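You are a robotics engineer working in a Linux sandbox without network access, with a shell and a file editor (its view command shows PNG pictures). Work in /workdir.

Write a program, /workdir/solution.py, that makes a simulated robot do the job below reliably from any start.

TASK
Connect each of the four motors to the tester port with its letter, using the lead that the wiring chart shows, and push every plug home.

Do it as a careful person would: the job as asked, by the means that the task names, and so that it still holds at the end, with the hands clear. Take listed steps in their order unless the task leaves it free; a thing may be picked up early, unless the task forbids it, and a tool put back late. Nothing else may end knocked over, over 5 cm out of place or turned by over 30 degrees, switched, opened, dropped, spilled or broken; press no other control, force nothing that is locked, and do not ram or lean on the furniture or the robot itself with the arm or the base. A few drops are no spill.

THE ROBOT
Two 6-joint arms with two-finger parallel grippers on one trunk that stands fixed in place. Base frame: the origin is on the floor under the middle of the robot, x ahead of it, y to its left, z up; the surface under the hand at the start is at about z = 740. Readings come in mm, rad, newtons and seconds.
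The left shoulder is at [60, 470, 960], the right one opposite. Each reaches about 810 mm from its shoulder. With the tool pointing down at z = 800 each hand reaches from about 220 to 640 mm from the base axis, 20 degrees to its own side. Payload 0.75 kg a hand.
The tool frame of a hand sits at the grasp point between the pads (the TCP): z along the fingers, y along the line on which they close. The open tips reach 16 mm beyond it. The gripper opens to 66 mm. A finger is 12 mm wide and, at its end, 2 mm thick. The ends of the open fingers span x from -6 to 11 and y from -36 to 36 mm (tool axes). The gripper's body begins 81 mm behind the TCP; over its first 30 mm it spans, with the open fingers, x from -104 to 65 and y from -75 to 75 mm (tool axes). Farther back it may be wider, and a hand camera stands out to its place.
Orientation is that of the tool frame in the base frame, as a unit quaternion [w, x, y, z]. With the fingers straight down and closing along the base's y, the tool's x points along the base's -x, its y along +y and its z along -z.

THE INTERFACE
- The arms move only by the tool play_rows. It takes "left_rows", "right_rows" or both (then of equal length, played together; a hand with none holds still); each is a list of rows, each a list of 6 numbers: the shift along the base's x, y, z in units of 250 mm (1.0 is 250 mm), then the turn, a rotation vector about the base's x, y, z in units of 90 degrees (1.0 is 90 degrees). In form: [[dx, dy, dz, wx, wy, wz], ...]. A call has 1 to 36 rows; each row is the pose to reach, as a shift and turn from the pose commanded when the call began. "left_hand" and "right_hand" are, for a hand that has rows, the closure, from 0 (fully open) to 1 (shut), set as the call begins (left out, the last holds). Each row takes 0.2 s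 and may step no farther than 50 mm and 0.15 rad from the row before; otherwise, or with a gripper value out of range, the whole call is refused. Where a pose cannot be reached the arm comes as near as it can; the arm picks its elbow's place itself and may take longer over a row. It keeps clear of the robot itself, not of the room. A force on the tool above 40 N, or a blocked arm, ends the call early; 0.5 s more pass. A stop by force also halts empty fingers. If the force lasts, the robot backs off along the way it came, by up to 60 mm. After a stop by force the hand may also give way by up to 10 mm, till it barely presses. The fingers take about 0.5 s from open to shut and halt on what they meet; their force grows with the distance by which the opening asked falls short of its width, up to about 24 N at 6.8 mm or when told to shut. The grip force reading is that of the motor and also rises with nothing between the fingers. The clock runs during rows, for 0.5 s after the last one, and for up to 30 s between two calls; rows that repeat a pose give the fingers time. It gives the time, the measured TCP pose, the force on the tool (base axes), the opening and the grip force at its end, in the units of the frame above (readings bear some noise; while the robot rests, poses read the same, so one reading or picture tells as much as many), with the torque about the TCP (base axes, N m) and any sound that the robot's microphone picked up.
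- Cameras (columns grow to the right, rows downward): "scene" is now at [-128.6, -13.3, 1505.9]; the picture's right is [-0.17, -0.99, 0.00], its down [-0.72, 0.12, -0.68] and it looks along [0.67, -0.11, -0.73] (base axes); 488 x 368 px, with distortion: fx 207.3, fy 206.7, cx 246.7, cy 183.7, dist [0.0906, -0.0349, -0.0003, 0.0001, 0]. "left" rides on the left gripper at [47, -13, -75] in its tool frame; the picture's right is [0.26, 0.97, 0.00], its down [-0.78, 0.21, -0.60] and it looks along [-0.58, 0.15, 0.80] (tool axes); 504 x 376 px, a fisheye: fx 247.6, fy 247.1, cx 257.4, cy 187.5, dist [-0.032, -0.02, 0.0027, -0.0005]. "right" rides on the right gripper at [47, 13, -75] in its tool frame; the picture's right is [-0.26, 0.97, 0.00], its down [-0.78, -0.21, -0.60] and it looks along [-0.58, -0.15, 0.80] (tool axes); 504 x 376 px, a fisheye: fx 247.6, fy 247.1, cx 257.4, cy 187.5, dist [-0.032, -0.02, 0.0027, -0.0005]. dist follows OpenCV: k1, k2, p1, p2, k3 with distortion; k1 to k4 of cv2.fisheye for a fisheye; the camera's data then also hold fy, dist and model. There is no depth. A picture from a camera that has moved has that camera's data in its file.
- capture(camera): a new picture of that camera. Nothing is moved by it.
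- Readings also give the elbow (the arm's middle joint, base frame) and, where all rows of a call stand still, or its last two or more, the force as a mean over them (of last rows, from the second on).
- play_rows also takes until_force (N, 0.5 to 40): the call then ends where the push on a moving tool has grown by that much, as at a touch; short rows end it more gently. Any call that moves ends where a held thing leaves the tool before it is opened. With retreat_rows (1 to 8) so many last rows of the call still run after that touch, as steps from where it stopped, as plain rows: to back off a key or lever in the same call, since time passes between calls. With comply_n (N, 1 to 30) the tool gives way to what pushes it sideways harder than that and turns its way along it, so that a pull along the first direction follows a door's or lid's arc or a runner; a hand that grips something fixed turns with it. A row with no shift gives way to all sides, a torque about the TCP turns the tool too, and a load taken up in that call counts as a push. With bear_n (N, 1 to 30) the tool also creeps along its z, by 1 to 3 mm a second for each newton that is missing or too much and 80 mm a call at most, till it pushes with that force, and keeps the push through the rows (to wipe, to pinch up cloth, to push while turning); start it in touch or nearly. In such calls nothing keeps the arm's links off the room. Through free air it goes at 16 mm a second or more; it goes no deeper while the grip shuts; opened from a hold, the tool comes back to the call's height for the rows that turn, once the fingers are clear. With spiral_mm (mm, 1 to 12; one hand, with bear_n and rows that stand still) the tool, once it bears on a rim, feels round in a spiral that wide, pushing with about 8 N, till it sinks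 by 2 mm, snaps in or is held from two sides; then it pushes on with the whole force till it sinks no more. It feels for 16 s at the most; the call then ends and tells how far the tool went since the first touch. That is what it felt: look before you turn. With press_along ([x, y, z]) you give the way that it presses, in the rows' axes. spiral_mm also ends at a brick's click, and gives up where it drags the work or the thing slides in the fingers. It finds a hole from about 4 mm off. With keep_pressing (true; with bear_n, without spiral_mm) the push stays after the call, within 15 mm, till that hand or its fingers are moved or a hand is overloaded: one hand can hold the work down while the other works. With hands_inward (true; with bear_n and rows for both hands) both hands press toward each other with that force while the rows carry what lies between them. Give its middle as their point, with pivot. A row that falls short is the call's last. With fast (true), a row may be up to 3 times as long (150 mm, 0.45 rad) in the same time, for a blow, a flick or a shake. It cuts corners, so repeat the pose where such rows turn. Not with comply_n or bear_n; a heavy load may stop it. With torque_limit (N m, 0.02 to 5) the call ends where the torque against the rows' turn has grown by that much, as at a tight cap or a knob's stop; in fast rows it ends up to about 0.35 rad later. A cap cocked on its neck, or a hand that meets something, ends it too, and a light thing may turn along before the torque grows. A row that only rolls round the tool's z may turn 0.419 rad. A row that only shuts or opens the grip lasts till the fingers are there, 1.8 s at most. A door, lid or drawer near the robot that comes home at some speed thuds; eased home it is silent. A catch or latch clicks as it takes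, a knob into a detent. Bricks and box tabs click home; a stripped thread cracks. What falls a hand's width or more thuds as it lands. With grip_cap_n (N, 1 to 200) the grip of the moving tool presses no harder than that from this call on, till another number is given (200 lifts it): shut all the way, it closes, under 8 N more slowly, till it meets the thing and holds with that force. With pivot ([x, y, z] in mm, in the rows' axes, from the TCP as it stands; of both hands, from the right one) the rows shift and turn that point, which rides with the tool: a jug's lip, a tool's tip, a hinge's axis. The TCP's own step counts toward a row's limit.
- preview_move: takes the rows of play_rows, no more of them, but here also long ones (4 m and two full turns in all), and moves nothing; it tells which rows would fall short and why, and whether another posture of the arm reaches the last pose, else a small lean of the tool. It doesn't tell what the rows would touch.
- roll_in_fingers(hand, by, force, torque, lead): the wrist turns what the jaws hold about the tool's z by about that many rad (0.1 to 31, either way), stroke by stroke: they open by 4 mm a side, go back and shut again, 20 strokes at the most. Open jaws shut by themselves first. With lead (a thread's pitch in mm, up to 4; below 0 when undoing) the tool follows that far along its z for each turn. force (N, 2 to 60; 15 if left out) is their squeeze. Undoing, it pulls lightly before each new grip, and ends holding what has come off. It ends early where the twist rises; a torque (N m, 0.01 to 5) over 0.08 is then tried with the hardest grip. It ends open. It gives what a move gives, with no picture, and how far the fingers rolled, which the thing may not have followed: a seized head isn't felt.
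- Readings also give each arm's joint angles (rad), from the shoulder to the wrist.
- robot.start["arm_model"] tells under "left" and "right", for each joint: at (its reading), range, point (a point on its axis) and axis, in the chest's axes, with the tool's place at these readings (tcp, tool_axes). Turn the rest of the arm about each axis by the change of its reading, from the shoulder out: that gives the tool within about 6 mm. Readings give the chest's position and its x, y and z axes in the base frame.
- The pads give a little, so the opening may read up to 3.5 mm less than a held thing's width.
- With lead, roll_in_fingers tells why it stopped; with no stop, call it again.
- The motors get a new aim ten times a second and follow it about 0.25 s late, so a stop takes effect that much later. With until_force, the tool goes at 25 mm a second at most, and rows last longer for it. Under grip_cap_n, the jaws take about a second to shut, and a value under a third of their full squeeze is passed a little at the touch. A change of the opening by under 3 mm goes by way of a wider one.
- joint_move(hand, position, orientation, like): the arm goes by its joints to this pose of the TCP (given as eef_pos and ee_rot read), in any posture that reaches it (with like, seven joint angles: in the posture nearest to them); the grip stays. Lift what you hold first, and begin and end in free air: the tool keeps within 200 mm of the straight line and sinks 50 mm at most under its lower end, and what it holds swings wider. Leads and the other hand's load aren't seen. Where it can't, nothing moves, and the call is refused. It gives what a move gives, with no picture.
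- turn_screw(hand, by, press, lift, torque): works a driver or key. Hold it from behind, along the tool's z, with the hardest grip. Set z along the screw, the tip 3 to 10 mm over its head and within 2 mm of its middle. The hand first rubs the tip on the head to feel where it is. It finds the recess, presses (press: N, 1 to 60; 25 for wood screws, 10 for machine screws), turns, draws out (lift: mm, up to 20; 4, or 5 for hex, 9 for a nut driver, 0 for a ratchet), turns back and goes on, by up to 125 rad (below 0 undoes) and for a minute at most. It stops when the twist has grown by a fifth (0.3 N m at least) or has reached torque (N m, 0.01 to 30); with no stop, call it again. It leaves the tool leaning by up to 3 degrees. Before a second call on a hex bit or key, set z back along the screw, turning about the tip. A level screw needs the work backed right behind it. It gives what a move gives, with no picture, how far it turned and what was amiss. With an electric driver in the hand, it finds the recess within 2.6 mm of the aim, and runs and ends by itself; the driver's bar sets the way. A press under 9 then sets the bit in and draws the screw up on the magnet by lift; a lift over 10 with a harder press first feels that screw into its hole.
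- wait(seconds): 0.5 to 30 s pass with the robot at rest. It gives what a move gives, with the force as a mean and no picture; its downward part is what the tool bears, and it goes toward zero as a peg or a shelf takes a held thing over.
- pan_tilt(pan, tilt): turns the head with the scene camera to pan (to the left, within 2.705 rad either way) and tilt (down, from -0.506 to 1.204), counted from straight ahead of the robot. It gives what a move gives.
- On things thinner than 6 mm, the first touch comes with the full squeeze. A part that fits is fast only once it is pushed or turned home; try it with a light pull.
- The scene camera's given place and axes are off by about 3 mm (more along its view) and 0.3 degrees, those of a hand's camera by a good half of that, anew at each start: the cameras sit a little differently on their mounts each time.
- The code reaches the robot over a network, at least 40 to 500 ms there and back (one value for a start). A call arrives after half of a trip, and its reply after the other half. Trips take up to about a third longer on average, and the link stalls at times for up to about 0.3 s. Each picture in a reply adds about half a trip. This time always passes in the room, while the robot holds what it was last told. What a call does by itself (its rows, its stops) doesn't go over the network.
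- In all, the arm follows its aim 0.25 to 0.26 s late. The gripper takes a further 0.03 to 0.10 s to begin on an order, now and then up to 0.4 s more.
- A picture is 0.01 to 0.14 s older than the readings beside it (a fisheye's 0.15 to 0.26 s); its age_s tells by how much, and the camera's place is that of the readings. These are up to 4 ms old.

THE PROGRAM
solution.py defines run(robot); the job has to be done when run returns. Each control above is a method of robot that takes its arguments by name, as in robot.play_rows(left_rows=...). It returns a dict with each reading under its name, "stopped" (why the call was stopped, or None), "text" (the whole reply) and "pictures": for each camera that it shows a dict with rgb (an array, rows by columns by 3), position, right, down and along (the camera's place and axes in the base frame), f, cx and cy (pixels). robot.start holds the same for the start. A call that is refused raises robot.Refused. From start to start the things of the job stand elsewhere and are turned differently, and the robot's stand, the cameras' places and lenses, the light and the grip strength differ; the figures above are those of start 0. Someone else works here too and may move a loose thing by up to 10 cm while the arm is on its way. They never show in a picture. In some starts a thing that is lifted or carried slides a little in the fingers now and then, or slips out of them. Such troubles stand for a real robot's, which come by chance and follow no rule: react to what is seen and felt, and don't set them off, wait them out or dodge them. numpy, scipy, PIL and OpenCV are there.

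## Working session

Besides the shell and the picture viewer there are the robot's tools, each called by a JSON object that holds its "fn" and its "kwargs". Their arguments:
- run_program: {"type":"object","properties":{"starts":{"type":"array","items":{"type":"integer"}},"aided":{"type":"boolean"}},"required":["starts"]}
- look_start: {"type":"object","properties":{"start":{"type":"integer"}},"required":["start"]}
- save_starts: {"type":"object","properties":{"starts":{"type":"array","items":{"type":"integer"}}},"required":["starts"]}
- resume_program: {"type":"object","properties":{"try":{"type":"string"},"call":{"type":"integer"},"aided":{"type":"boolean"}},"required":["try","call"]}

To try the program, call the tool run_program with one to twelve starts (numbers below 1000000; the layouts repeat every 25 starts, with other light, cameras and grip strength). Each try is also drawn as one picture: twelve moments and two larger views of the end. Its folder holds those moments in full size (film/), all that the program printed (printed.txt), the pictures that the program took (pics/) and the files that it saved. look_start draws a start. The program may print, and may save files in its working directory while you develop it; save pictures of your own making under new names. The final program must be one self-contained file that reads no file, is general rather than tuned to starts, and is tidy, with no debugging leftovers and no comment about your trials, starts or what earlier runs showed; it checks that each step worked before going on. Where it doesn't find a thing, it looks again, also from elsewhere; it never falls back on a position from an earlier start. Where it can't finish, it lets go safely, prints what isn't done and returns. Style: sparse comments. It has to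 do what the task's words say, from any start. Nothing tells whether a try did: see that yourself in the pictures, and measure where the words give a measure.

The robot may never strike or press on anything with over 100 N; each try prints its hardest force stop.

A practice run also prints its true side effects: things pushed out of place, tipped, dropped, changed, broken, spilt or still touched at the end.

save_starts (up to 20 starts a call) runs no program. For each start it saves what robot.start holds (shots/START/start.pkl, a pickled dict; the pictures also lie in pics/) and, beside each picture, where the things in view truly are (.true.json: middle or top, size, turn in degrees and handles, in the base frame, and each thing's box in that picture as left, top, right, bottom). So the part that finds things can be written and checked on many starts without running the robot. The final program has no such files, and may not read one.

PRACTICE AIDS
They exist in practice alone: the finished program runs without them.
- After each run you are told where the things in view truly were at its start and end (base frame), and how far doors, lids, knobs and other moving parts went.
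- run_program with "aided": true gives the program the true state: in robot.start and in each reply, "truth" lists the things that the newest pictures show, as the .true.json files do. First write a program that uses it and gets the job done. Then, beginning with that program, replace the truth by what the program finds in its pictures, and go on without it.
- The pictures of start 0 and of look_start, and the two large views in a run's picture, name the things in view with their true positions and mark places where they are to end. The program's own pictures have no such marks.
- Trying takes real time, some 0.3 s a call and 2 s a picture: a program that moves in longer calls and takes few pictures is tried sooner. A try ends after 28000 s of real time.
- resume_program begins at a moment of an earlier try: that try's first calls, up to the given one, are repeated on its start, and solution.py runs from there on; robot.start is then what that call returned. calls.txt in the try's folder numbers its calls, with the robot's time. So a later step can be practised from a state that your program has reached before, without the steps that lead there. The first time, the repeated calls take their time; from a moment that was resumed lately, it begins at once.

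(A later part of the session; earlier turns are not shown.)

```bash
cd /workdir && wc -l src/* && cat dev/mk.sh && cat src/e_arm.py
```

```text
  100 src/a_geom.py
  145 src/b_view.py
  218 src/c_rig.py
  151 src/d_plug.py
  301 src/e_arm.py
  142 src/f_room.py
  246 src/g_plan.py
  332 src/z_job.py
 1635 total
#!/bin/bash
# usage: mk.sh [d] [exp file]   (d = with tracing)
cd /workdir; cat src/[a-z]_*.py > solution.py
if [ "$1" = d ]; then cat dev/dbg2.py $2 >> solution.py; fi
python3 -m py_compile solution.py && wc -l solution.py
# Sections through a finger: place along the tool's z, extent in x, extent outward from the pad.
FINGER = np.array([(16, -2, 7, 0, 2), (-29, -14, 19, 3.5, 15), (-44, -23, 20, 6, 27), (-47, -24, 26, 6, 26),
                   (-54, -26, 26, 7, 26), (-63, -19, 24, 8, 23), (-81, -22, 16, 7, 30)])
TIP = np.array([7.0, 0, 16])
DOWN = np.diag([-1.0, 1, -1])


def fingers(opening):
    """Both fingers as convex pieces, in the tool's axes."""
    sections = [corners((x0, y0, z), (x1, y1, z))[::2] + Y * opening / 2 for z, x0, x1, y0, y1 in FINGER]
    return [np.vstack(pair) * [1, side, 1] for pair in zip(sections, sections[1:]) for side in (-1, 1)]


def pointing(place, yaw=0, pitch=0):
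    return Pose(place, rot(Z * yaw * DEG) @ rot(-Y * pitch * DEG) @ DOWN)


class Chain:
    """The kinematics of one arm, with its six moving joints."""
    USED = [0, 1, 3, 4, 5, 6]

    def __init__(self, start, side):
        model = start['arm_model'][side]
        chest = Pose(start['chest position'], np.transpose(start['chest axes']))
        self.home = np.array(model['at'])[self.USED]
        self.limits = np.array(model['range'])[self.USED]
        self.points = chest(np.array(model['point'])[self.USED])
        self.axes = np.array([unit(chest.R @ a) for a in np.array(model['axis'])[self.USED]])
        self.tool = chest @ Pose(model['tcp'], squared_up(np.transpose(model['tool_axes'])))
        self.wrist = self.tool.inv()(self.points[4])

    def forward(self, q):
        pose = Pose((0, 0, 0))
        for axis, point, turn in zip(self.axes, self.points, q - self.home):
            R = rot(axis * turn)
            pose = pose @ Pose(point - R @ point, R)
        return pose @ self.tool

    def levers(self, q, point):
        """How each joint moves a point of the tool, in mm per rad."""
        here = self.forward(q)(point)
        return np.array([self.forward(q + 1e-4 * d)(point) - here for d in np.eye(6)]) / 1e-4

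    def inverse(self, pose, flipped=False):
        a, (shoulder, elbow, wrist) = self.axes, self.points[[1, 2, 4]]
        upper, fore, goal = elbow - shoulder, wrist - elbow, pose(self.wrist) - shoulder
        bend = (goal @ goal - upper @ upper - fore @ fore) / (2 * norm(upper) * norm(fore))
        now = angle_about(a[2], upper, fore)
        d0 = angle_about(a[0], wrist - shoulder, goal)
        d2 = np.sign(now) * np.arccos(np.clip(bend, -1, 1)) - now
        R0, R2 = rot(a[0] * d0), rot(a[2] * d2)
        d1 = angle_about(a[1], upper + R2 @ fore, R0.T @ goal)
        rest = (R0 @ rot(a[1] * d1) @ R2).T @ pose.R @ self.tool.R.T
        now = angle_about(a[4], a[3], a[5])
        d4 = np.sign(-now if flipped else now) * np.arccos(np.clip(a[3] @ rest @ a[5], -1, 1)) - now
        R4 = rot(a[4] * d4)
        d3 = angle_about(a[3], R4 @ a[5], rest @ a[5])
        d5 = angle_about(a[5], a[4], (rot(a[3] * d3) @ R4).T @ rest @ a[4])
        return (self.home + [d0, d1, d2, d3, d4, d5] + np.pi) % (2 * np.pi) - np.pi

    def margin(self, q, flipping=False):
        """The least room left to a joint limit, a straight elbow or a straight wrist (rad)."""
        room = np.minimum(q - self.limits[:, 0], self.limits[:, 1] - q).min()
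        return min(room, q[2] - 0.35, abs(q[4]) - 0.15 + flipping)


class Arm:
    # Unknowns that pictures of the rig reveal: joint offsets, base shift, camera shift and turn.
    DOUBT = np.r_[0.015, 0.02, 0.025, 0.05, 0.05, 0.05, 10, 10, 4, [1.6] * 3, [0.004] * 3]
    FRICTION = np.array([0.0024, 0.003, 0.005, 0.0025, 0.004, 0.002])
    WEIGHT = np.array([0, 4.1e-5, 2.7e-5, 7e-5, 5e-5, 0])

    def __init__(self, robot, side):
        self.robot, self.side = robot, side
        self.sign = 1 if side == 'left' else -1
        self.chain = Chain(robot.start, side)
        self.error, self.doubt = np.zeros(15), np.diag(self.DOUBT ** 2)
        self.heard_pop = False
        self.note(robot.start)
        self.commanded, self.aim, self.fixed_at = None, self.q, self.q
        self.white, self.tips_found = None, False
        self.mount = self.read.inv() @ View(robot.start['pictures'][side]).read

    def note(self, reply):
        w, x, y, z = reply[self.side + '_ee_rot']
        self.read = Pose(reply[self.side + '_eef_pos'], Rotation.from_quat([x, y, z, w]).as_matrix())
        self.flipped = reply[self.side + '_joint angles'][5] < 0
        self.q = self.chain.inverse(self.read, self.flipped)
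        self.force = np.array(reply[self.side + '_contact_force'], float)
        self.opening = reply[self.side + '_opening']
        self.reply = reply
        self.heard_pop |= 'pop' in reply.get('heard', '')

    def tool_at(self, q, error=None):
        error = self.error if error is None else error
        return self.chain.forward(q + error[:6]).shifted(error[6:9])

    def camera_at(self, q, error=None):
        error = self.error if error is None else error
        return self.tool_at(q, error) @ self.mount.nudged(error[9:])

    @property
    def pose(self):
        return self.tool_at(self.q)

    def joints_for(self, pose, flipped=False):
        return self.chain.inverse(pose.shifted(-self.error[6:9]), flipped) - self.error[:6]

    def look(self, rig):
        view = View(self.robot.capture(camera=self.side)['pictures'][self.side])
        self.read = view.read @ self.mount.inv()
        self.q = self.chain.inverse(self.read, self.flipped)
        view.pose = self.camera_at(self.q)
        view.hide([self.pose(piece) for piece in fingers(self.opening)])
        if not view.balance(rig.mat) and self.white is not None:
            view.white = self.white
        self.white = view.white
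        return view

    def find_tips(self, view):
        """Corrects the camera's place on the hand by where the fingertips appear."""
        eye = self.mount.nudged(self.error[9:])
        shape = cv2.GaussianBlur(1 - np.float32(view.silhouette(fingers(self.opening), pose=eye)), (0, 0), 1.2)
        rim = cv2.GaussianBlur(shape * (1 - shape), (0, 0), 1.5) > 0.01
        tips, seen = [], []
        for tip in (TIP + Y * self.opening / 2, TIP - Y * self.opening / 2):
            uv = view.project(tip, eye)
            low, high = np.int32(uv) - 24, np.int32(uv) + 24
            scores = correlate(np.sqrt(cut(view.grey, low - 14, high + 14)) * 20, cut(shape, low, high),
                               cut(rim, low, high) > 0)
            if best := summit(scores, 0.85):
                tips.append(tip)
                seen.append(uv + best[0])
        if len(tips) < 2:
            return False

        def misses(change):
            return (view.project(tips, self.mount.nudged((self.error + change)[9:])) - seen) / 0.5
        change, self.doubt = robust_fit(misses, np.zeros(15), self.doubt)
        self.error = self.error + change
        view.pose = self.camera_at(self.q)
        return True

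    def fix(self, view, rig, rough=False):
        """Corrects the arm's model, and with it the view's pose, by the rig's marks."""
        travel = np.abs(self.q - self.fixed_at)
        doubt = self.doubt + np.diag(np.r_[0.002 ** 2 + 0.008 ** 2 * np.minimum(travel, 1), np.zeros(9)])
        change, seen = np.zeros(15), []
        for reach, least in ((None, None), (4, 0.8), (2, 0.87)):
            if reach is None:
                seen = rig.search(view, *((45, (-6, -3, 0, 3, 6)) if rough else (12, (0,))))
            else:
                seen = rig.sightings(view, reach, least)
            if len(seen) < (3 + (reach is None) if rough else 1):
                view.pose = self.camera_at(self.q)
                return []
            points = np.array([mark.pose.p for mark, _, _ in seen])
            uv, sigma = np.array([s[1] for s in seen]), np.array([[s[2]] for s in seen])

            def misses(change):
                return (view.project(points, self.camera_at(self.q, self.error + change)) - uv) / sigma
            change, left = robust_fit(misses, change, doubt)
            view.pose = self.camera_at(self.q, self.error + change)
        agreeing = [s[0] for s, miss in zip(seen, misses(change)) if norm(miss) < 4]
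        self.error, self.doubt, self.fixed_at = self.error + change, left, self.q
        return agreeing

    def lead(self, q, way=0):
        """How far each joint has to be aimed off its goal, against weight and friction."""
        sag = self.WEIGHT * self.chain.levers(q, (0, 0, -100))[:, 2]
        return sag + way * (self.FRICTION + 0.6 * np.abs(sag))

    def hop(self, q):
        """Goes by the joints; this also sets the commanded pose, which rows count from, to a known one."""
        self.aim = q + self.lead(q)
        self.commanded = self.chain.forward(self.aim)
        x, y, z, w = Rotation.from_matrix(self.commanded.R).as_quat()
        self.note(self.robot.joint_move(hand=self.side, position=self.commanded.p.tolist(), orientation=[w, x, y, z],
                                        like=np.insert(q, 2, 0).tolist()))

    def sync(self):
        if self.commanded is None:
            with suppress(self.robot.Refused):
                self.hop(self.q)

    def rows(self, aims):
        rows = [np.zeros(6)]
        for q in aims:
            row = self.chain.forward(q).minus(self.commanded)
            if norm(row[3:] - rows[-1][3:]) > np.pi:
                row[3:] -= 2 * np.pi * unit(row[3:])
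            rows.append(row)
        return {self.side + '_rows': (np.array(rows[1:]) / np.repeat([250, np.pi / 2], 3)).tolist()}

    def send(self, rows, opening=None, **options):
        if opening is not None:
            options[self.side + '_hand'] = float(np.clip(1 - opening / 66, 0, 1))
        try:
            self.note(self.robot.play_rows(**rows, **options))
        except self.robot.Refused as refusal:
            self.commanded = None
            raise Mishap(str(refusal)) from refusal
        if self.reply['stopped'] or 'out of reach' in self.reply['text'] or 'bear_n' in options:
            self.commanded = None

    def stay(self, **options):
        self.send({self.side + '_rows': [[0] * 6] * 3}, **options)

    def play(self, aims, opening=None):
        """Plays rows that aim the joints at these angles."""
        self.send(self.rows(aims), opening)
        if self.reply['stopped']:
            raise Mishap(self.reply['stopped'])
        if self.commanded:
            self.commanded, self.aim = self.chain.forward(aims[-1]), aims[-1]
        self.sync()

    def would_reach(self, path):
        self.sync()
        picked = [path[i] for i in np.unique(np.linspace(0, len(path) - 1, 30).astype(int))]
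        return 'would fall short' not in self.robot.preview_move(**self.rows(picked))['text']

    def spaced(self, a, b, pace):
        """Joint angles from a to b, close enough together for rows."""
        move = self.chain.forward(b).minus(self.chain.forward(a))
        count = int(max(norm(move[:3]) / pace, norm(move[3:]) / 0.11, np.abs(b - a).max() / 0.16)) + 1
        if count == 1:
            return [b]
        stops = np.linspace(a, b, count + 1)
        return [q for c, d in zip(stops, stops[1:]) for q in self.spaced(c, d, 1.15 * pace if pace < 38 else pace)]

    def follow(self, path, pace=30, opening=None):
        """Goes through joint angles."""
        self.sync()
        if (path[-1][4] < 0) != self.flipped:
            path = self.flip(path, pace, opening)
        aims, way, last = [self.aim], np.zeros(6), self.q
        for q in [q for a, b in zip([self.q] + path, path) for q in self.spaced(a, b, pace)]:
            moving = np.abs(q - last) > 0.0007
            way, last = np.where(moving, np.sign(q - last), way), np.where(moving, q, last)
            aims += self.spaced(aims[-1], q + self.lead(q, 0.9 * way), 48)
        for i in range(1, len(aims), 26):
            self.play(aims[i:i + 26], opening)
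        if norm(self.pose.p - self.tool_at(path[-1]).p) > 25:
            self.commanded = None
            raise Mishap(f'the {self.side} hand fell short of its goal')

    def flip(self, path, pace, opening):
        """Follows a path past its straight wrist, which rows cannot pass, and returns the rest of it."""
        bends = [q[4] * np.sign(path[-1][4]) for q in path]
        if before := [q for q, bend in zip(path, bends) if bend < -0.15]:
            self.follow(before, pace, opening)
        after = [q for q, bend in zip(path, bends) if bend > 0.15]
        try:
            self.hop(after[0])
        except self.robot.Refused as refusal:
            self.commanded = None
            raise Mishap(str(refusal)) from refusal
        return after

    def line(self, *goals):
        """Joint angles along straight lines of the tool."""
        path, start = [], self.pose
        for goal in goals:
            move = goal.minus(start)
            count = int(max(norm(move[:3]) / 30, norm(move[3:]) / 0.1)) + 1
            path += [self.joints_for(start.nudged(move * (i + 1) / count), self.flipped) for i in range(count)]
            start = goal
        return path

    def move(self, *goals, **options):
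        self.follow(self.line(*goals), **options)

    def approach(self, goal, run_up, within):
        """Comes to the goal with every joint in motion, and does so again if friction has left the tool off it."""
        q, trim = self.joints_for(goal, self.flipped), np.zeros(6)
        back = self.joints_for(goal.shifted(run_up), self.flipped) - q
        back = np.sign(back) * np.maximum(np.abs(back), self.FRICTION / within)
        for _ in range(5):
            self.follow([q + trim + back], 12)
            self.follow([q + trim], 4)
            miss = goal.p - self.pose.p
            if norm(miss - unit(run_up) * (miss @ unit(run_up))) < within:
                break
            trim += 0.8 * (q - self.q)

    def sweep(self, goal, arch, flipped=False):
        """Joint angles that turn the wrist evenly while the tool follows an arch to the goal."""
        start, end, origin = self.q, self.joints_for(goal, flipped), self.pose.p
        count = int(max(norm(goal.p - origin) / 40, np.abs(end - start).max() / 0.25)) + 2
        path, bend = [], np.zeros(6)
        for t in np.arange(1, count) / count:
            point = origin + t * (goal.p - origin) + np.sin(np.pi * t) * arch
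            for _ in range(4):
                q = start + t * (end - start) + bend
                J = self.chain.levers(q, (0, 0, 0))[:3]
                bend[:3] += np.linalg.solve(J @ J.T + 900 * np.eye(3), J @ (point - self.tool_at(q).p))
            path.append(start + t * (end - start) + bend)
        return path + [end]
```

```bash
cd /workdir && cat src/z_job.py
```

```text
ARCHES = [30 * Z, 70 * Z, 50 * Z - 60 * X, 110 * Z - 40 * X, 80 * Z - 130 * X, 0 * Z]
# Pushing makes the hand give way inward and downward, so it aims a little off the mouth.
AIM = {'motor': (0.3, 0.8), 'port': (0.9, 0.0)}
PROUD = 1.5


class Job:
    def __init__(self, robot):
        self.robot = robot
        self.arms = [Arm(robot, 'left'), Arm(robot, 'right')]
        self.rig = self.room = self.planner = None
        self.held = self.bench = None
        self.grasps, self.rechecked = {}, []

    def do(self):
        self.locate_rig()
        for arm in self.arms:
            self.calibrate(arm)
        if len(self.rig.letters) < len(SITES):
            raise Mishap('the letters on the motors and ports could not be read')
        self.planner = Planner(self.arms, self.room, self.read_wiring())
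        idle = 0
        for _ in range(50):
            if len(self.room.seated) == len(SITES) or any(arm.heard_pop for arm in self.arms):
                if self.inspect() and len(self.room.seated) == len(SITES):
                    return
                continue
            bench = self.survey(idle)
            step = next((step for step in self.planner.steps(bench) if self.permitted(step)), None)
            idle = 0 if step else idle + 1
            if step:
                self.attempt(step)
            elif idle > 4:
                raise Mishap('no remaining plug can be found or reached')
        raise Mishap('too many tries have failed')

    def name(self, site):
        return f'{site.kind} {self.rig.letters[site]}'

    def route(self, arm, goal, flipped=False):
        load = self.held[1] if self.held else None

        def clearance(tool):
            return self.room.clearance(tool, arm.opening, load) if self.room else 99
        wanted, options = min(25, clearance(arm.pose) - 1, clearance(goal) - 1), []
        for arch in ARCHES:
            path = arm.sweep(goal, arch, flipped)
            if min(arm.chain.margin(q, flipped != arm.flipped) for q in path) > min(0.03, arm.chain.margin(arm.q)):
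                options.append((min(clearance(arm.tool_at(q)) for q in path), path))
                if options[-1][0] >= wanted:
                    break
        room, path = max(options, key=lambda option: option[0], default=(0, None))
        return path if path and room >= min(6, wanted) else None

    def travel(self, arm, goal, opening=None, flipped=False):
        path = self.route(arm, goal, flipped)
        if path is None:
            raise Mishap(f'there is no clear way for the {arm.side} hand')
        arm.follow(path, 22 if self.held else 36, opening)

    def park(self, arm, variant=0):
        """Lifts a hand to where it is out of the way and overlooks its half of the mat."""
        lane = self.bench.lane(self.planner.queue(self.bench)[0]) if self.bench and len(self.room.seated) < 8 else 400
        x, y, z, yaw = [(np.clip(lane, 330, 395), 240, 990, 95), (330, 280, 1030, 95), (420, 210, 990, 110)][variant % 3]
        middle = self.rig.pose.p[1] if self.rig else 0
        goal = pointing((x, arm.sign * y + 0.7 * middle, z), -arm.sign * yaw, -15)
        if norm(arm.pose.p - goal.p) > 15:
            self.travel(arm, goal, OPEN)

    def locate_rig(self):
        for arm in self.arms:
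            self.park(arm)
        for variant, pan in enumerate((0, 0.25, -0.25)):
            for arm in self.arms:
                self.park(arm, variant)
            self.robot.pan_tilt(pan=pan, tilt=0.85)
            view = View(self.robot.capture(camera='scene')['pictures']['scene'])
            view.balance(lattice((250, -250, TABLE), (450, 250, TABLE), 10))
            if pose := find_rig(view):
                self.rig = Rig(pose)
                self.room = Room(self.rig)
                return
        raise Mishap('the motors and the tester were not found')

    def calibrate(self, arm):
        """Shows the rig to a hand's camera from several sides, and reads the letters meanwhile."""
        fixes = 0
        for x, y, z, yaw, pitch in [(-120, 60, 135, 0, 42), (-115, 165, 105, 0, 45), (-100, 70, 120, 0, 25),
                                    (-125, 20, 140, -10, 40), (-130, 130, 130, -20, 25), (-120, 210, 100, -15, 35),
                                    (-150, 110, 150, 0, 35), (-90, 110, 110, 10, 20)]:
            goal = self.rig.pose @ pointing((x, arm.sign * y, z), arm.sign * yaw, pitch)
            if leeway(arm, goal) < 0.1:
                continue
            self.travel(arm, goal, OPEN)
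            view = arm.look(self.rig)
            if arm.fix(view, self.rig, rough=fixes < 2):
                fixes += 1
                if self.rig.read(view):
                    arm.fix(view, self.rig)
            unread = arm is self.arms[-1] and len(self.rig.letters) < len(SITES)
            if fixes >= 3 and not unread:
                break
        self.park(arm)
        if fixes < 2:
            raise Mishap(f'the {arm.side} camera does not recognise the rig')

    def read_wiring(self):
        arm, evidence = self.arms[0], {colour: np.zeros(4) for colour in LEADS}
        for x, y, z, yaw in [(-190, 140, 260, -22), (-160, 140, 270, -36), (-160, 160, 250, -10), (-220, 200, 300, -30)]:
            self.travel(arm, self.rig.pose @ pointing((x, y, z), yaw, 15), OPEN)
            for colour, scores in read_chart(arm.look(self.rig), self.rig).items():
                evidence[colour] = max(evidence[colour], scores, key=distinctness)
            if letters := assign(list(evidence.values())):
                print('chart:', ', '.join(f'{colour} lead for {letter}' for colour, letter in zip(LEADS, letters)))
                return dict(zip(LEADS, letters))
        raise Mishap('the wiring chart could not be read')

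    def see(self, arm):
        view = arm.look(self.rig)
        if self.held:
            plug = arm.pose @ self.held[1].inv()
            view.hide([plug(BODY), plug(NOSE), plug(BOOT)], 5)
        arm.fix(view, self.rig)
        return view

    def survey(self, variant):
        for arm in self.arms:
            self.park(arm, variant)
        self.bench = Bench(self.room, [self.see(arm) for arm in self.arms])
        return self.bench

    def permitted(self, step):
        """Whether the robot's own body leaves the hand room to take the plug."""
        arm, tool = step.grasp.arm, step.place @ hold(*step.grasp[1:])
        path = self.route(arm, hover(tool))
        return bool(path) and arm.would_reach(path + [arm.joints_for(tool.shifted(-6 * X))])

    def attempt(self, step):
        arm = step.grasp.arm
        self.planner.history.append(step)
        try:
            flat = self.take(step)
            if not step.site:
                return self.lay_down(arm, step.spot if flat else self.tipped(arm, step.spot))
            if step.spot:
                arm.move(step.spot @ self.held[1], pace=15)
            self.insert(arm, step.site, step.place(-TRAIL * X))
            self.grasps[step.site] = arm, hold(step.grasp.tilt)
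            self.make_sure(step.site)
        except Mishap as mishap:
            print(f'{step.colour} lead: {mishap}')
            self.planner.setbacks.append(step)
            self.recover(arm, step.place)

    def take(self, step):
        """Grips and lifts a plug or its cable; tells whether a plug is held by its narrow sides."""
        grasp, place = step.grasp, step.place
        arm, grip = grasp.arm, hold(*grasp[1:])
        self.travel(arm, hover(place @ grip), AJAR)
        for _ in range(3):
            view = self.see(arm)
            arm.tips_found = arm.tips_found or arm.find_tips(view)
            expected, place = place, (locate_cable if step.by_cable else locate_plug)(view, step.colour, place)
            if place is None:
                raise Mishap('it is no longer where it was seen')
            if not self.planner.can_take(grasp, place, 0.02, 3.5):
                raise Mishap('it cannot be taken as it lies')
            if norm(place.p - expected.p) < 12 and abs(wrapped(heading(place) - heading(expected))) < 20 * DEG:
                break
            arm.move(hover(place @ grip))
        low, high = CABLE_WIDTH if step.by_cable else np.add(PLUG_WIDTH, (0, abs(grasp.lean) / 7))
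        crowded = not step.by_cable and crowding(view, step.colour, place) > 15
        for rise in (3, 5) if crowded else (0, 3.5):
            arm.approach((place @ grip).shifted(rise * Z), 14 * Z, 1.5)
            arm.stay(opening=SHUT)
            width = arm.opening
            if width < high or step.by_cable:
                break
            self.let_go(arm)
        rolled = not (step.site or step.by_cable or crowded) and ROLLED_WIDTH[0] < width < ROLLED_WIDTH[1]
        if not (low < width < high or rolled):
            raise Mishap(f'the fingers closed to {width} mm')
        self.held = step.colour, hold(grasp.tilt, 0, grasp.lean / 2) if step.site else grip
        arm.move(arm.pose.shifted(LIFT * Z), pace=12)
        return low < width < high

    def tipped(self, arm, spot):
        """A way to put down a plug that lay on its edge so that it falls flat."""
        grip, way = self.held[1], (-1) ** len(self.planner.history)
        for lean in way * np.array([45, -45, 37, -37, 25, -25]) * DEG:
            tipped = spot.shifted(5 * Z) @ Pose(0 * X, rot(X * lean))
            if leeway(arm, tipped @ grip, (tipped @ grip).shifted(LIFT * Z)) > 0.05 and self.room.clearance(tipped @ grip, AJAR) > 3:
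                return tipped
        return spot

    def lay_down(self, arm, spot):
        tool = spot @ self.held[1]
        self.travel(arm, tool.shifted(LIFT * Z))
        arm.move(tool.shifted(0.5 * Z), pace=8)
        self.let_go(arm)
        arm.move(arm.pose.shifted(45 * Z), pace=15)

    def let_go(self, arm):
        arm.stay(opening=AJAR)
        self.held = None

    def study_grip(self, arm, site):
        """Measures how the plug sits in the fingers, and where the hand is."""
        colour, grip = self.held
        view = self.see(arm)
        pose, length = fit_plug(view, colour, arm.pose @ grip.inv(), (3, 2, 3, 4, 6, 3))
        if length < 40:
            raise Mishap('the plug does not sit in the fingers as it should')
        self.held = colour, pose.inv() @ arm.pose
        if not self.planner.can_insert(arm, site, self.held[1], 0.02):
            raise Mishap('the plug has shifted too far in the fingers')
        return self.held[1]

    def insert(self, arm, site, origin):
        colour, grip = self.held
        sideways, upward = AIM[site.kind]
        mouth = self.rig.mouth(site) @ Pose((0, arm.sign * sideways, upward))
        axis = mouth.R[:, 0]
        anchor = self.planner.anchor(colour)
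        origin = tail(anchor) if anchor else origin
        flipped = site.kind == 'port' and winding(arm, standoff(mouth, grip), origin) > np.pi
        self.travel(arm, standoff(mouth, grip), flipped=flipped)
        for spiral in (4, 6, 4, 7):
            grip = self.study_grip(arm, site)
            arm.move(mouth @ TOUCHING @ Pose(-8 * X) @ grip, pace=12)
            grip = self.study_grip(arm, site)
            arm.approach(mouth @ TOUCHING @ Pose(-2.5 * X) @ grip, -9 * axis, 0.45)
            self.push(arm, site, spiral)
            if 'snap' in arm.reply.get('heard', ''):
                self.room.seated[site] = colour
                return self.back_off(arm)
            arm.move(arm.pose.shifted(-15 * axis), standoff(mouth, grip), pace=10)
        raise Mishap(f'the plug did not go into {self.name(site)}')

    def push(self, arm, site, spiral):
        arm.stay(bear_n=15, spiral_mm=spiral, press_along=self.rig.mouth(site).R[:, 0].tolist())

    def back_off(self, arm):
        self.let_go(arm)
        arm.move(arm.pose @ Pose(-45 * Z), pace=12)

    def make_sure(self, site):
        """With the open hand close behind a plug: pushes it home if it stands out, then leaves its cable's loop."""
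        (arm, grip), colour, home = self.grasps[site], self.room.seated[site], self.rig.mouth(site) @ SEATED
        for tolerance in (PROUD, 2 * PROUD):
            out = stand_out(self.see(arm), colour, home)
            if not tolerance < out < 8:
                break
            tool = home @ Pose(-out * X) @ grip
            arm.approach(tool, -14 * tool.R[:, 2], 1.0)
            arm.stay(opening=SHUT)
            if PLUG_WIDTH[0] < arm.opening < PLUG_WIDTH[1]:
                self.push(arm, site, 2)
                arm.sync()
            self.back_off(arm)
        arm.move(arm.pose @ Pose(-55 * Z), pace=20)

    def measure_seats(self):
        """How far each plug that was pushed home now stands out, by the view that is kindest to it."""
        out = dict.fromkeys(self.room.seated, np.inf)
        for (x, y, z, pitch), arm in product([(-150, 110, 150, 35), (-120, 190, 170, 25), (-160, 30, 140, 40)], self.arms):
            sites = [site for site in out if out[site] > PROUD and (site.index < 2) == (arm.sign > 0)]
            goal = self.rig.pose @ pointing((x, arm.sign * y, z), 0, pitch)
            if sites and leeway(arm, goal) > 0.1:
                self.travel(arm, goal, OPEN)
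                view = self.see(arm)
                for site in sites:
                    out[site] = min(out[site], stand_out(view, self.room.seated[site], self.rig.mouth(site) @ SEATED))
                self.park(arm)
        return out

    def inspect(self):
        """Sees to plugs that a cable has tugged at; tells whether all were found home."""
        for arm in self.arms:
            self.park(arm)
            arm.heard_pop = False
        amiss = {site: out for site, out in self.measure_seats().items() if out > PROUD * (1 + self.rechecked.count(site))}
        for site, out in amiss.items():
            print(f'{self.room.seated[site]} lead: no longer home in {self.name(site)}')
            if out > 8:
                del self.room.seated[site]
                continue
            self.rechecked.append(site)
            arm, grip = self.grasps[site]
            behind = self.rig.mouth(site) @ SEATED @ grip @ Pose(-45 * Z)
            try:
                self.travel(arm, behind @ Pose(-55 * Z), AJAR)
                arm.move(behind, pace=15)
                self.make_sure(site)
                self.park(arm)
            except Mishap as mishap:
                print(f'at {self.name(site)}: {mishap}')
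                self.recover(arm)
        return not amiss

    def recover(self, arm, place=None):
        """Lays what the hand still holds back where it was taken, and lifts the hand clear."""
        for _ in range(3):
            try:
                if self.held and arm.opening > 0.8:
                    self.lay_down(arm, place)
                else:
                    self.let_go(arm)
                    arm.move((arm.pose @ Pose(-20 * Z)).shifted(20 * Z), pace=12)
                return self.park(arm)
            except Mishap as mishap:
                print(f'while backing out: {mishap}')
        self.held = None

    def report(self):
        seated = self.room.seated if self.room else {}
        for site in SITES if self.planner else []:
            print(f'{self.name(site)}:', f'{seated[site]} lead' if site in seated else 'NOT connected')
        if not self.planner:
            print('no motor is connected')


def run(robot):
    job = Job(robot)
    try:
        job.do()
    except Mishap as mishap:
        print(f'stopping: {mishap}')
    for arm in job.arms:
        with suppress(Mishap):
            job.park(arm)
    job.report()
```

```bash
cd /workdir && cat src/g_plan.py src/f_room.py
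```

```text
OPEN, AJAR, SHUT = 66, 26, 0
PLUG_WIDTH, ROLLED_WIDTH, CABLE_WIDTH = (14.0, 17.4), (9.0, 21.5), (0.5, 6.5)
TILTS = {'motor': (35, 28, 41, 20, 14), 'port': (36, 41)}
TRAIL, LIFT = 340, 45
Grasp = namedtuple('Grasp', 'arm tilt twist lean')
Step = namedtuple('Step', 'colour place grasp site spot by_cable', defaults=(None, None, False))


def hover(tool):
    return (tool @ Pose(-20 * Z)).shifted(25 * Z)


def standoff(mouth, grip):
    return mouth @ TOUCHING @ Pose(-18 * X) @ grip @ Pose(-30 * Z)


def bearing(direction):
    return np.arctan2(direction[1], direction[0])


def heading(pose):
    return bearing(pose.R[:, 0])


def wrapped(angle):
    return (angle + np.pi) % (2 * np.pi) - np.pi


def tail(plug):
    """The point from which a plug's cable is free to bend."""
    return plug(-40 * X)


def trailed(plug, *path):
    """Where a loose plug gets to while the lead's other plug is carried through these poses."""
    place, angle = plug.p[:2], heading(plug)
    for a, b in zip(path, path[1:]):
        for hand in np.linspace(tail(a), tail(b), 5)[1:, :2]:
            pull = max(norm(place - hand) - TRAIL, 0)
            angle += wrapped(bearing(place - hand) - angle) * (1 - np.exp(-pull / 60))
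            place = place - pull * unit(place - hand)
    return lying(place, angle)


def leeway(arm, *poses):
    """The least joint margin at these neighbouring poses of the tool."""
    q = np.array([arm.joints_for(pose) for pose in poses])
    return -1 if np.ptp(q, axis=0).max() > 1.5 else min(map(arm.chain.margin, q))


def winding(arm, goal, origin):
    """How far round the fingers a cable that comes from this origin lies once the hand has swept to the goal."""
    path = [arm.q] + arm.sweep(goal, 30 * Z)
    return abs(np.unwrap([bearing(arm.tool_at(q).inv()(origin)) for q in path])[-1])


class Planner:
    """Chooses which plug to take next, with which hand, and where to."""

    def __init__(self, arms, room, wiring):
        self.arms, self.room, self.rig, self.wiring = arms, room, room.rig, wiring
        self.history, self.setbacks = [], []

    def sites(self, colour):
        return [self.rig.site(kind, self.wiring[colour]) for kind in ('motor', 'port')]

    def anchor(self, colour):
        """The plug by which a lead is already tied to the rig, or None."""
        return next((self.rig.mouth(site) @ SEATED for site in self.sites(colour) if site in self.room.seated), None)

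    def can_insert(self, arm, site, grip, least=0.06):
        mouth = self.rig.mouth(site)
        return (leeway(arm, standoff(mouth, grip), mouth @ SEATED @ grip) > least
                and self.room.clearance(mouth @ SEATED @ grip, PLUG_WIDTH[1]) > 0.5)

    def can_take(self, grasp, pose, least=0.07, room=7):
        tool = pose @ hold(*grasp[1:])
        return (leeway(grasp.arm, hover(tool), tool, tool.shifted(LIFT * Z)) > least
                and all(self.room.clearance(t, AJAR) > room for t in (tool, tool.shifted(14 * Z), hover(tool))))

    def inserters(self, site):
        options = [(arm, tilt) for tilt in TILTS[site.kind] for arm in self.arms]
        return [(arm, tilt) for arm, tilt in options if self.can_insert(arm, site, hold(tilt))]

    def tries(self, colour, pose, like=lambda step: True):
        return sum(step.colour == colour and norm(step.place.p - pose.p) < 25 and like(step) for step in self.setbacks)

    def queue(self, bench):
        """The unfinished leads: one that is begun comes first, then those nearest the rig."""
        def merit(colour):
            begun = self.anchor(colour) is not None or any(step.colour == colour for step in self.history)
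            return bench.lane(colour) + 500 * begun - 70 * sum(step.colour == colour for step in self.setbacks)
        return sorted(filter(self.room.unplugged, LEADS), key=merit, reverse=True)

    def steps(self, bench):
        """The steps that could be taken next, the most promising first."""
        for colour in self.queue(bench):
            for options in Prospects(self, bench, colour).rounds():
                yield from (step for _, step in sorted(options, key=lambda option: option[0]))


class Prospects:
    """What can be done with one lead as it lies; costs count roughly in extra moves."""

    def __init__(self, planner, bench, colour):
        self.planner, self.bench, self.colour = planner, bench, colour
        self.rig, self.room = planner.rig, planner.room
        self.anchor, self.plugs = planner.anchor(colour), bench.plugs(colour)
        self.sites = [site for site in planner.sites(colour) if site not in self.room.seated]
        self.inserters = {site: planner.inserters(site) for site in self.sites}
        self.takers = {site: [(arm, hold(tilt)) for arm, tilt in self.inserters[site] if tilt in (20, 36, 41)]
                       for site in self.sites}

    def rounds(self):
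        """Lists of costs and steps; the dearer kinds are only worked out if no cheap step will do."""
        options = []
        for kind, limit in ((self.insertions, 1.5), (self.relocations, 4.5)):
            options += [option for plug in self.plugs for option in self.weigh(plug, kind)]
            yield [option for option in options if option[0] < limit]
            options = [option for option in options if option[0] >= limit]
        yield options + [(5 + cost + self.planner.tries(self.colour, step.place), step) for cost, step in self.tows()]

    def weigh(self, plug, kind):
        place, tries = plug.pose, self.planner.tries
        other, site = None, self.sites[0]
        if not self.anchor:
            other = next((p.pose for p in self.plugs if p is not plug), place @ Pose(-385 * X, rot(np.pi * Z)))
            site = self.sites[int((other.p[1] - place.p[1]) * MOTOR_Y[site.index] > 0)]
        doubt = 10 * max(0.8 - plug.score, 0) + 0.6 * tries(self.colour, place)
        doubt += min(self.bench.clutter(self.colour, place, 16) / 150, 0.6)
        for cost, step in kind(place, site, other):
            alike = tries(self.colour, place, lambda failed: bool(failed.site) == bool(step.site))
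            same = tries(self.colour, place, lambda failed: failed.grasp == step.grasp)
            yield cost + doubt + 0.6 * alike + 0.6 * same, step

    def trouble(self, plug, site):
        """What it would cost to get a plug that lies like this to its socket."""
        reach = max((min(leeway(arm, plug @ Pose(0 * X, rot(Z * turn)) @ grip) for turn in (-0.2, 0.2))
                     for arm, grip in self.takers[site]), default=-1)
        depth = self.rig.pose.inv()(plug.p)[0]
        return (np.interp(reach, (-0.35, 0.05, 0.3), (1.5, 0.9, 0)) + min(self.bench.clutter(self.colour, plug, 24) / 200, 1)
                + np.interp(depth, (-340, -305, -115, -85, -60, -35), (2, 0, 0, 0.4, 1.2, 2.5)))

    def insertions(self, place, site, other):
        grasps = []
        for lean, twist, (arm, tilt) in product((0, 9, -9), (0, 8, -8), self.inserters[site]):
            if self.planner.can_take(grasp := Grasp(arm, tilt, twist, lean), place):
                tool = place @ hold(*grasp[1:])
                grasps.append((abs(lean) / 40 + abs(twist) / 100 + TILTS[site.kind].index(tilt) / 50
                               + 2 * max(0.2 - leeway(arm, tool, hover(tool)), 0), grasp))
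        for cost, grasp in sorted(grasps, key=lambda option: option[0])[:5]:
            extra, via = 0, None
            if other and site.kind == 'port':
                extra = 2.5 + self.trouble(other, self.sites[0])
            elif other:
                extra, via = self.draw(grasp, place, other)
            yield cost + extra, Step(self.colour, place, grasp, site, via)

    def draw(self, grasp, place, other):
        """A detour on the way to the motor that draws the lead's other plug to where it can be taken."""
        motor, port = self.sites
        goal, grip = self.rig.mouth(motor) @ SEATED, hold(grasp.tilt)
        options = [(self.trouble(trailed(other, place, goal), port), None)]
        for length, turn in product(range(30, 300, 20), np.arange(-40, 41, 10) * DEG):
            point = place.p + rot(Z * turn) @ unit(place.p - other.p) * length
            via = lying(point, bearing(point - other.p)).shifted(LIFT * Z)
            if abs(point[1] - self.rig.pose.p[1]) < 360 and 220 < point[0] < self.rig.pose.p[0] - 60:
                cost = self.trouble(trailed(other, place, via, goal), port) + 0.05 + length / 600 + 0.3 * abs(turn)
                options.append((cost, via))
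        for cost, via in sorted(options, key=lambda option: option[0]):
            if not via or (leeway(grasp.arm, place @ grip, via @ grip) > 0.05
                           and self.room.clearance(via @ grip, AJAR, grip) > 10):
                return 0.6 * cost, via

    def places(self):
        return self.rig.pose(lattice((-305, -330, 0), (-95, 330, 0), 30))

    def spots(self, place, site, other):
        """Where a plug would stay put and be easy to take, with the cost, best first."""
        spots = []
        for point in self.places():
            if other:
                end = trailed(other, place, lying(point, bearing(point - other.p)))
                angle, span = bearing(point - end.p), norm((point - end.p)[:2])
                cost = max(min(norm(place.p - other.p), 360) - span, 0) / 100
            else:
                away = (point - tail(self.anchor))[:2]
                angle, span = bearing(away), norm(away) + 50 * abs(self.anchor.R[2, 0])
                angle += 0.5 * wrapped(angle - np.pi) * abs(self.anchor.R[0, 0])
                cost = max(250 - span, 0) / 100 + (span > TRAIL - 45)
            if cost >= 1 or norm(point - place.p) < 30:
                continue
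            cost += norm(point - place.p) / 500
            cost += 0.5 * sum(step.colour == self.colour and not step.site and norm(step.spot.p - point) < 45
                              for step in self.planner.history)
            if other:
                far = self.sites[site == self.sites[0]]
                cost += (0.3 if far.kind == 'port' else 1.3) * self.trouble(end, far)
            weight = 0.3 if other and site.kind == 'port' else 1.3
            for turn in np.array([0, 25, -25, 50, -50]) * DEG:
                spot = lying(point, angle + turn)
                spots.append((cost + 0.8 * turn ** 2 + weight * self.trouble(spot, site), spot))
        return sorted(spots, key=lambda spot: spot[0])

    def moves(self, place, spots, leans):
        """Grasps that can shift something from its place to one of the spots: cost, grasp and spot."""
        can_take, options = self.planner.can_take, []
        for lean, twist, tilt, arm in product(leans, (0, 180), (0, 15, -15, 30, -30), self.planner.arms):
            grasp, grip = Grasp(arm, tilt, twist, lean), hold(tilt, twist, lean)
            if options and abs(lean) > abs(options[0][1].lean):
                break
            if can_take(grasp, place):
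                roll = arm.joints_for(place @ grip)[5]
                fitting = ((cost, spot) for cost, spot in spots[:250] if abs(arm.joints_for(spot @ grip)[5] - roll) < 2.8
                           and can_take(grasp, spot, 0.1))
                for cost, spot in islice(fitting, 1):
                    cost += abs(tilt) / 150 + twist / 900 + abs(lean) / 40 + 3 * max(0.2 - leeway(arm, place @ grip), 0)
                    options.append((cost, grasp, spot))
        return options

    def relocations(self, place, site, other):
        for cost, grasp, spot in self.moves(place, self.spots(place, site, other), (0, 9, -9, 16, -16, 24, -24)):
            yield 1 + cost, Step(self.colour, place, grasp, spot=spot)

    def tows(self):
        """Ways to draw a plug that cannot be taken, or is not seen, into the open by its cable."""
        stretches = self.bench.stretches(self.colour)
        ends = [plug.pose.p for plug in self.plugs]
        if stretches and len(ends) < len(self.sites) and (ends or self.anchor):
            known = ends[0] if ends else self.anchor.p
            ends.append(max((s.p for s in stretches), key=lambda p: norm(p - known)))
        for end in ends:
            site = min(self.sites, key=lambda site: norm(self.rig.mouth(site).p - end))
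            for place in sorted(stretches, key=lambda s: abs(norm(s.p - end) - 50) + 60 * self.planner.tries(self.colour, s))[:4]:
                length, spots = norm(place.p - end), []
                for goal in self.places():
                    tied = self.anchor and norm(goal - tail(self.anchor)) > max(TRAIL - 90 - length, norm(place.p - tail(self.anchor)))
                    if norm(end - goal) > length + 50 and not tied:
                        angle = bearing(end - goal)
                        turn = wrapped(2 * (angle - heading(place))) / 2
                        spots.append((self.trouble(lying(goal + unit(end - goal) * length, angle), site)
                                      + norm(goal - place.p) / 200, lying(goal, heading(place) + turn)))
                for cost, grasp, spot in self.moves(place, sorted(spots, key=lambda spot: spot[0]), (0, 12, -12)):
                    yield cost - self.trouble(lying(end, heading(place)), site), Step(self.colour, place, grasp, None, spot, True)


HOUSING = np.vstack([lattice((-27, -75, -111), (27, 75, -81), 15), lattice((35, -30, -100), (70, 30, -68), 15),
                     lattice((-104, -30, -150), (-45, 30, -108), 20), lattice((-45, -45, -240), (45, 45, -111), 30)])
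FINGER_SKIN = np.array([(x, y, z) for z in [*range(16, -30, -4), *range(-30, -82, -10)]
                        for x0, x1, *ys in [[np.interp(-z, -FINGER[:, 0], column) for column in FINGER.T[1:]]]
                        for x in np.linspace(x0, x1, 4) for y in ys])
DECK = np.array([(-300, -700, 0), (174, 700, 838)])


def hold(tilt, twist=0, lean=0):
    """The tool in the axes of a lying plug that it grips by the sides, its fingers tilted toward the nose."""
    R = rot(Z * twist * DEG) @ rot(X * lean * DEG) @ rot(-Y * tilt * DEG) @ DOWN
    height = 4.5 * abs(R[2, 0]) + 6 * abs(R[2, 1]) - 4
    return Pose([R[0, 2] - 4.5, 0, height] - R @ [2.5, 0, 16], R)


def stretch(points):
    """Where to pinch a piece of cable that these points outline, or None if they form no thin line."""
    if len(points) < 7:
        return None
    spread, axes = np.linalg.eigh(np.cov(points[:, :2].T))
    if spread[0] > 6 or spread[1] < 45:
        return None
    return lying(points.mean(0), np.arctan2(axes[1, 1], axes[0, 1])) @ Pose((4.5, 0, -2.5))


def locate_cable(view, colour, expected):
    grid = expected(lattice((-20, -14, -1), (11, 14, -1), 1))
    found = stretch(grid[view.sample(view.share(colour), view.project(grid)) > 0.5])
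    if found and found.R[:, 0] @ expected.R[:, 0] < 0:
        return found @ Pose(-9 * X, rot(np.pi * Z))
    return found


def locate_plug(view, colour, expected):
    found = find_plugs(view, colour, expected.p[:2] - 30, expected.p[:2] + 30)
    if not found or found[0][0] < 0.7:
        return None
    pose, length = fit_plug(view, colour, found[0][1], (5, 5, 1.5, 1, 1, 8))
    pose = pose if length > 30 else found[0][1]
    return lying(pose.p, heading(pose)).shifted(Z * np.clip(pose.p[2] - TABLE - 6, -0.5, 3))


def stand_out(view, colour, home):
    """How far a plug stands out of its socket; infinite if it is not seen there."""
    pose, length = fit_plug(view, colour, home, (4, 0.5, 0.5, 2, 2, 2))
    zone = view.silhouette([pose(BODY)]) & view.clear
    if length < 30 or zone.sum() < 40 or view.share(colour)[zone].mean() < 0.4:
        return np.inf
    return -home.inv()(pose.p)[0]


def crowding(view, colour, pose):
    """The area, in square mm, of other leads that seem to lie where the fingers will take a plug."""
    zone = view.silhouette([pose(corners((-14, -13, -5), (7, 13, 6)))]) & view.clear
    others = sum(view.share(other)[zone] for other in LEADS if other != colour)
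    return (others > 0.4).sum() * (norm(pose.p - view.pose.p) / view.f[0]) ** 2


def gap(points, pose, low, high):
    """How far the nearest of the points is from a box."""
    local = pose.inv()(points)
    return np.linalg.norm(np.maximum(np.maximum(low - local, local - high), 0), axis=1).min()


class Room:
    """What the hands have to keep clear of."""

    def __init__(self, rig):
        self.rig, self.seated = rig, {}
        boxes = [((-38, -100, 0), (36, 100, PORT_Z)), ((62, -400, 0), (300, 400, 300))]
        for y in MOTOR_Y:
            boxes += [((LABEL_X, y - 25, 0), (23, y + 25, 68)), ((SOCKET_X, y - 11, 30), (0, y + 11, 46)),
                      ((-24, y - 24, 68), (24, y + 24, 94))]
        self.fixed = [(rig.pose, *np.array(box)) for box in boxes] + [(Pose((0, 0, 0)), *DECK)]

    def unplugged(self, colour):
        return 2 - list(self.seated.values()).count(colour)

    def seated_plugs(self):
        return [self.rig.mouth(site) @ SEATED for site in self.seated]

    def clearance(self, tool, opening, load=None):
        """The room left round a hand, and round the plug that it carries by this hold."""
        skin = FINGER_SKIN + Y * opening / 2
        slim = tool(np.vstack([skin, skin * [1, -1, 1]] + ([load.inv()(np.vstack([NOSE, BODY]))] if load else [])))
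        bulky = tool(HOUSING)
        boxes = self.fixed + [(plug, BODY_LOW - [6, 0, 0], BODY_HIGH + [6, 0, 0]) for plug in self.seated_plugs()]
        return min(bulky[:, 2].min() - TABLE - 4, *(min(gap(slim, *box), gap(bulky, *box) - 4) for box in boxes))


Plug = namedtuple('Plug', 'colour pose score')


class Bench:
    """The loose plugs and the cables on the mat."""
    LOW, HIGH, PITCH = np.array([170.0, -480]), np.array([540.0, 480]), 3.0

    def __init__(self, room, views):
        self.room, self.views, self.found, self.cables = room, views, {}, {}
        xs, ys = (np.arange(a, b, self.PITCH) for a, b in zip(self.LOW, self.HIGH))
        grid = np.dstack([*np.meshgrid(xs, ys), np.full((len(ys), len(xs)), TABLE + 3)])
        for view in views:
            view.hide([plug(BODY) for plug in room.seated_plugs()])
        uvs = [view.project(grid) for view in views]
        unseen = [~view.sees(grid) for view in views]
        for colour in LEADS:
            maps = [view.sample(view.share(colour), uv) > 0.3 for view, uv in zip(views, uvs)]
            near = [cv2.dilate(np.uint8(m), np.ones((5, 5))) > 0 for m in maps]
            self.cables[colour] = grid[np.any([m & ~u for m, u in zip(maps, unseen)], 0)
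                                       & np.all([n | u for n, u in zip(near, unseen)], 0)]
        self.foreign = {colour: cKDTree(np.vstack([self.cables[other] for other in LEADS if other != colour]))
                        for colour in LEADS}

    def plugs(self, colour):
        if colour not in self.found:
            found = sorted((Plug(colour, pose, score) for view in self.views
                            for score, pose in find_plugs(view, colour, self.LOW, self.HIGH) if score > 0.6),
                           key=lambda plug: -plug.score)
            distinct = [a for n, a in enumerate(found) if all(norm(a.pose.p - b.pose.p) > 24 for b in found[:n])]
            self.found[colour] = distinct[:self.room.unplugged(colour)]
        return self.found[colour]

    def lane(self, colour):
        """How far ahead of the robot a lead lies."""
        points = self.cables[colour]
        points = points[np.abs(points[:, 1] - self.room.rig.pose.p[1]) < 260]
        return np.median(points[:, 0]) if len(points) else 0

    def clutter(self, colour, pose, radius):
        """The area, in square mm, of other leads within a radius of a plug's middle."""
        return self.foreign[colour].query_ball_point(pose(-4.5 * X), radius, return_length=True) * self.PITCH ** 2

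    def stretches(self, colour):
        """Places where a lead's cable lies straight and by itself."""
        points, found = self.cables[colour], []
        for point in points[::3]:
            pose = stretch(points[np.linalg.norm(points - point, axis=1) < 18])
            if pose and all(norm(pose.p - other.p) > 12 for other in found) and not self.clutter(colour, pose, 17):
                found.append(pose)
        return found
```

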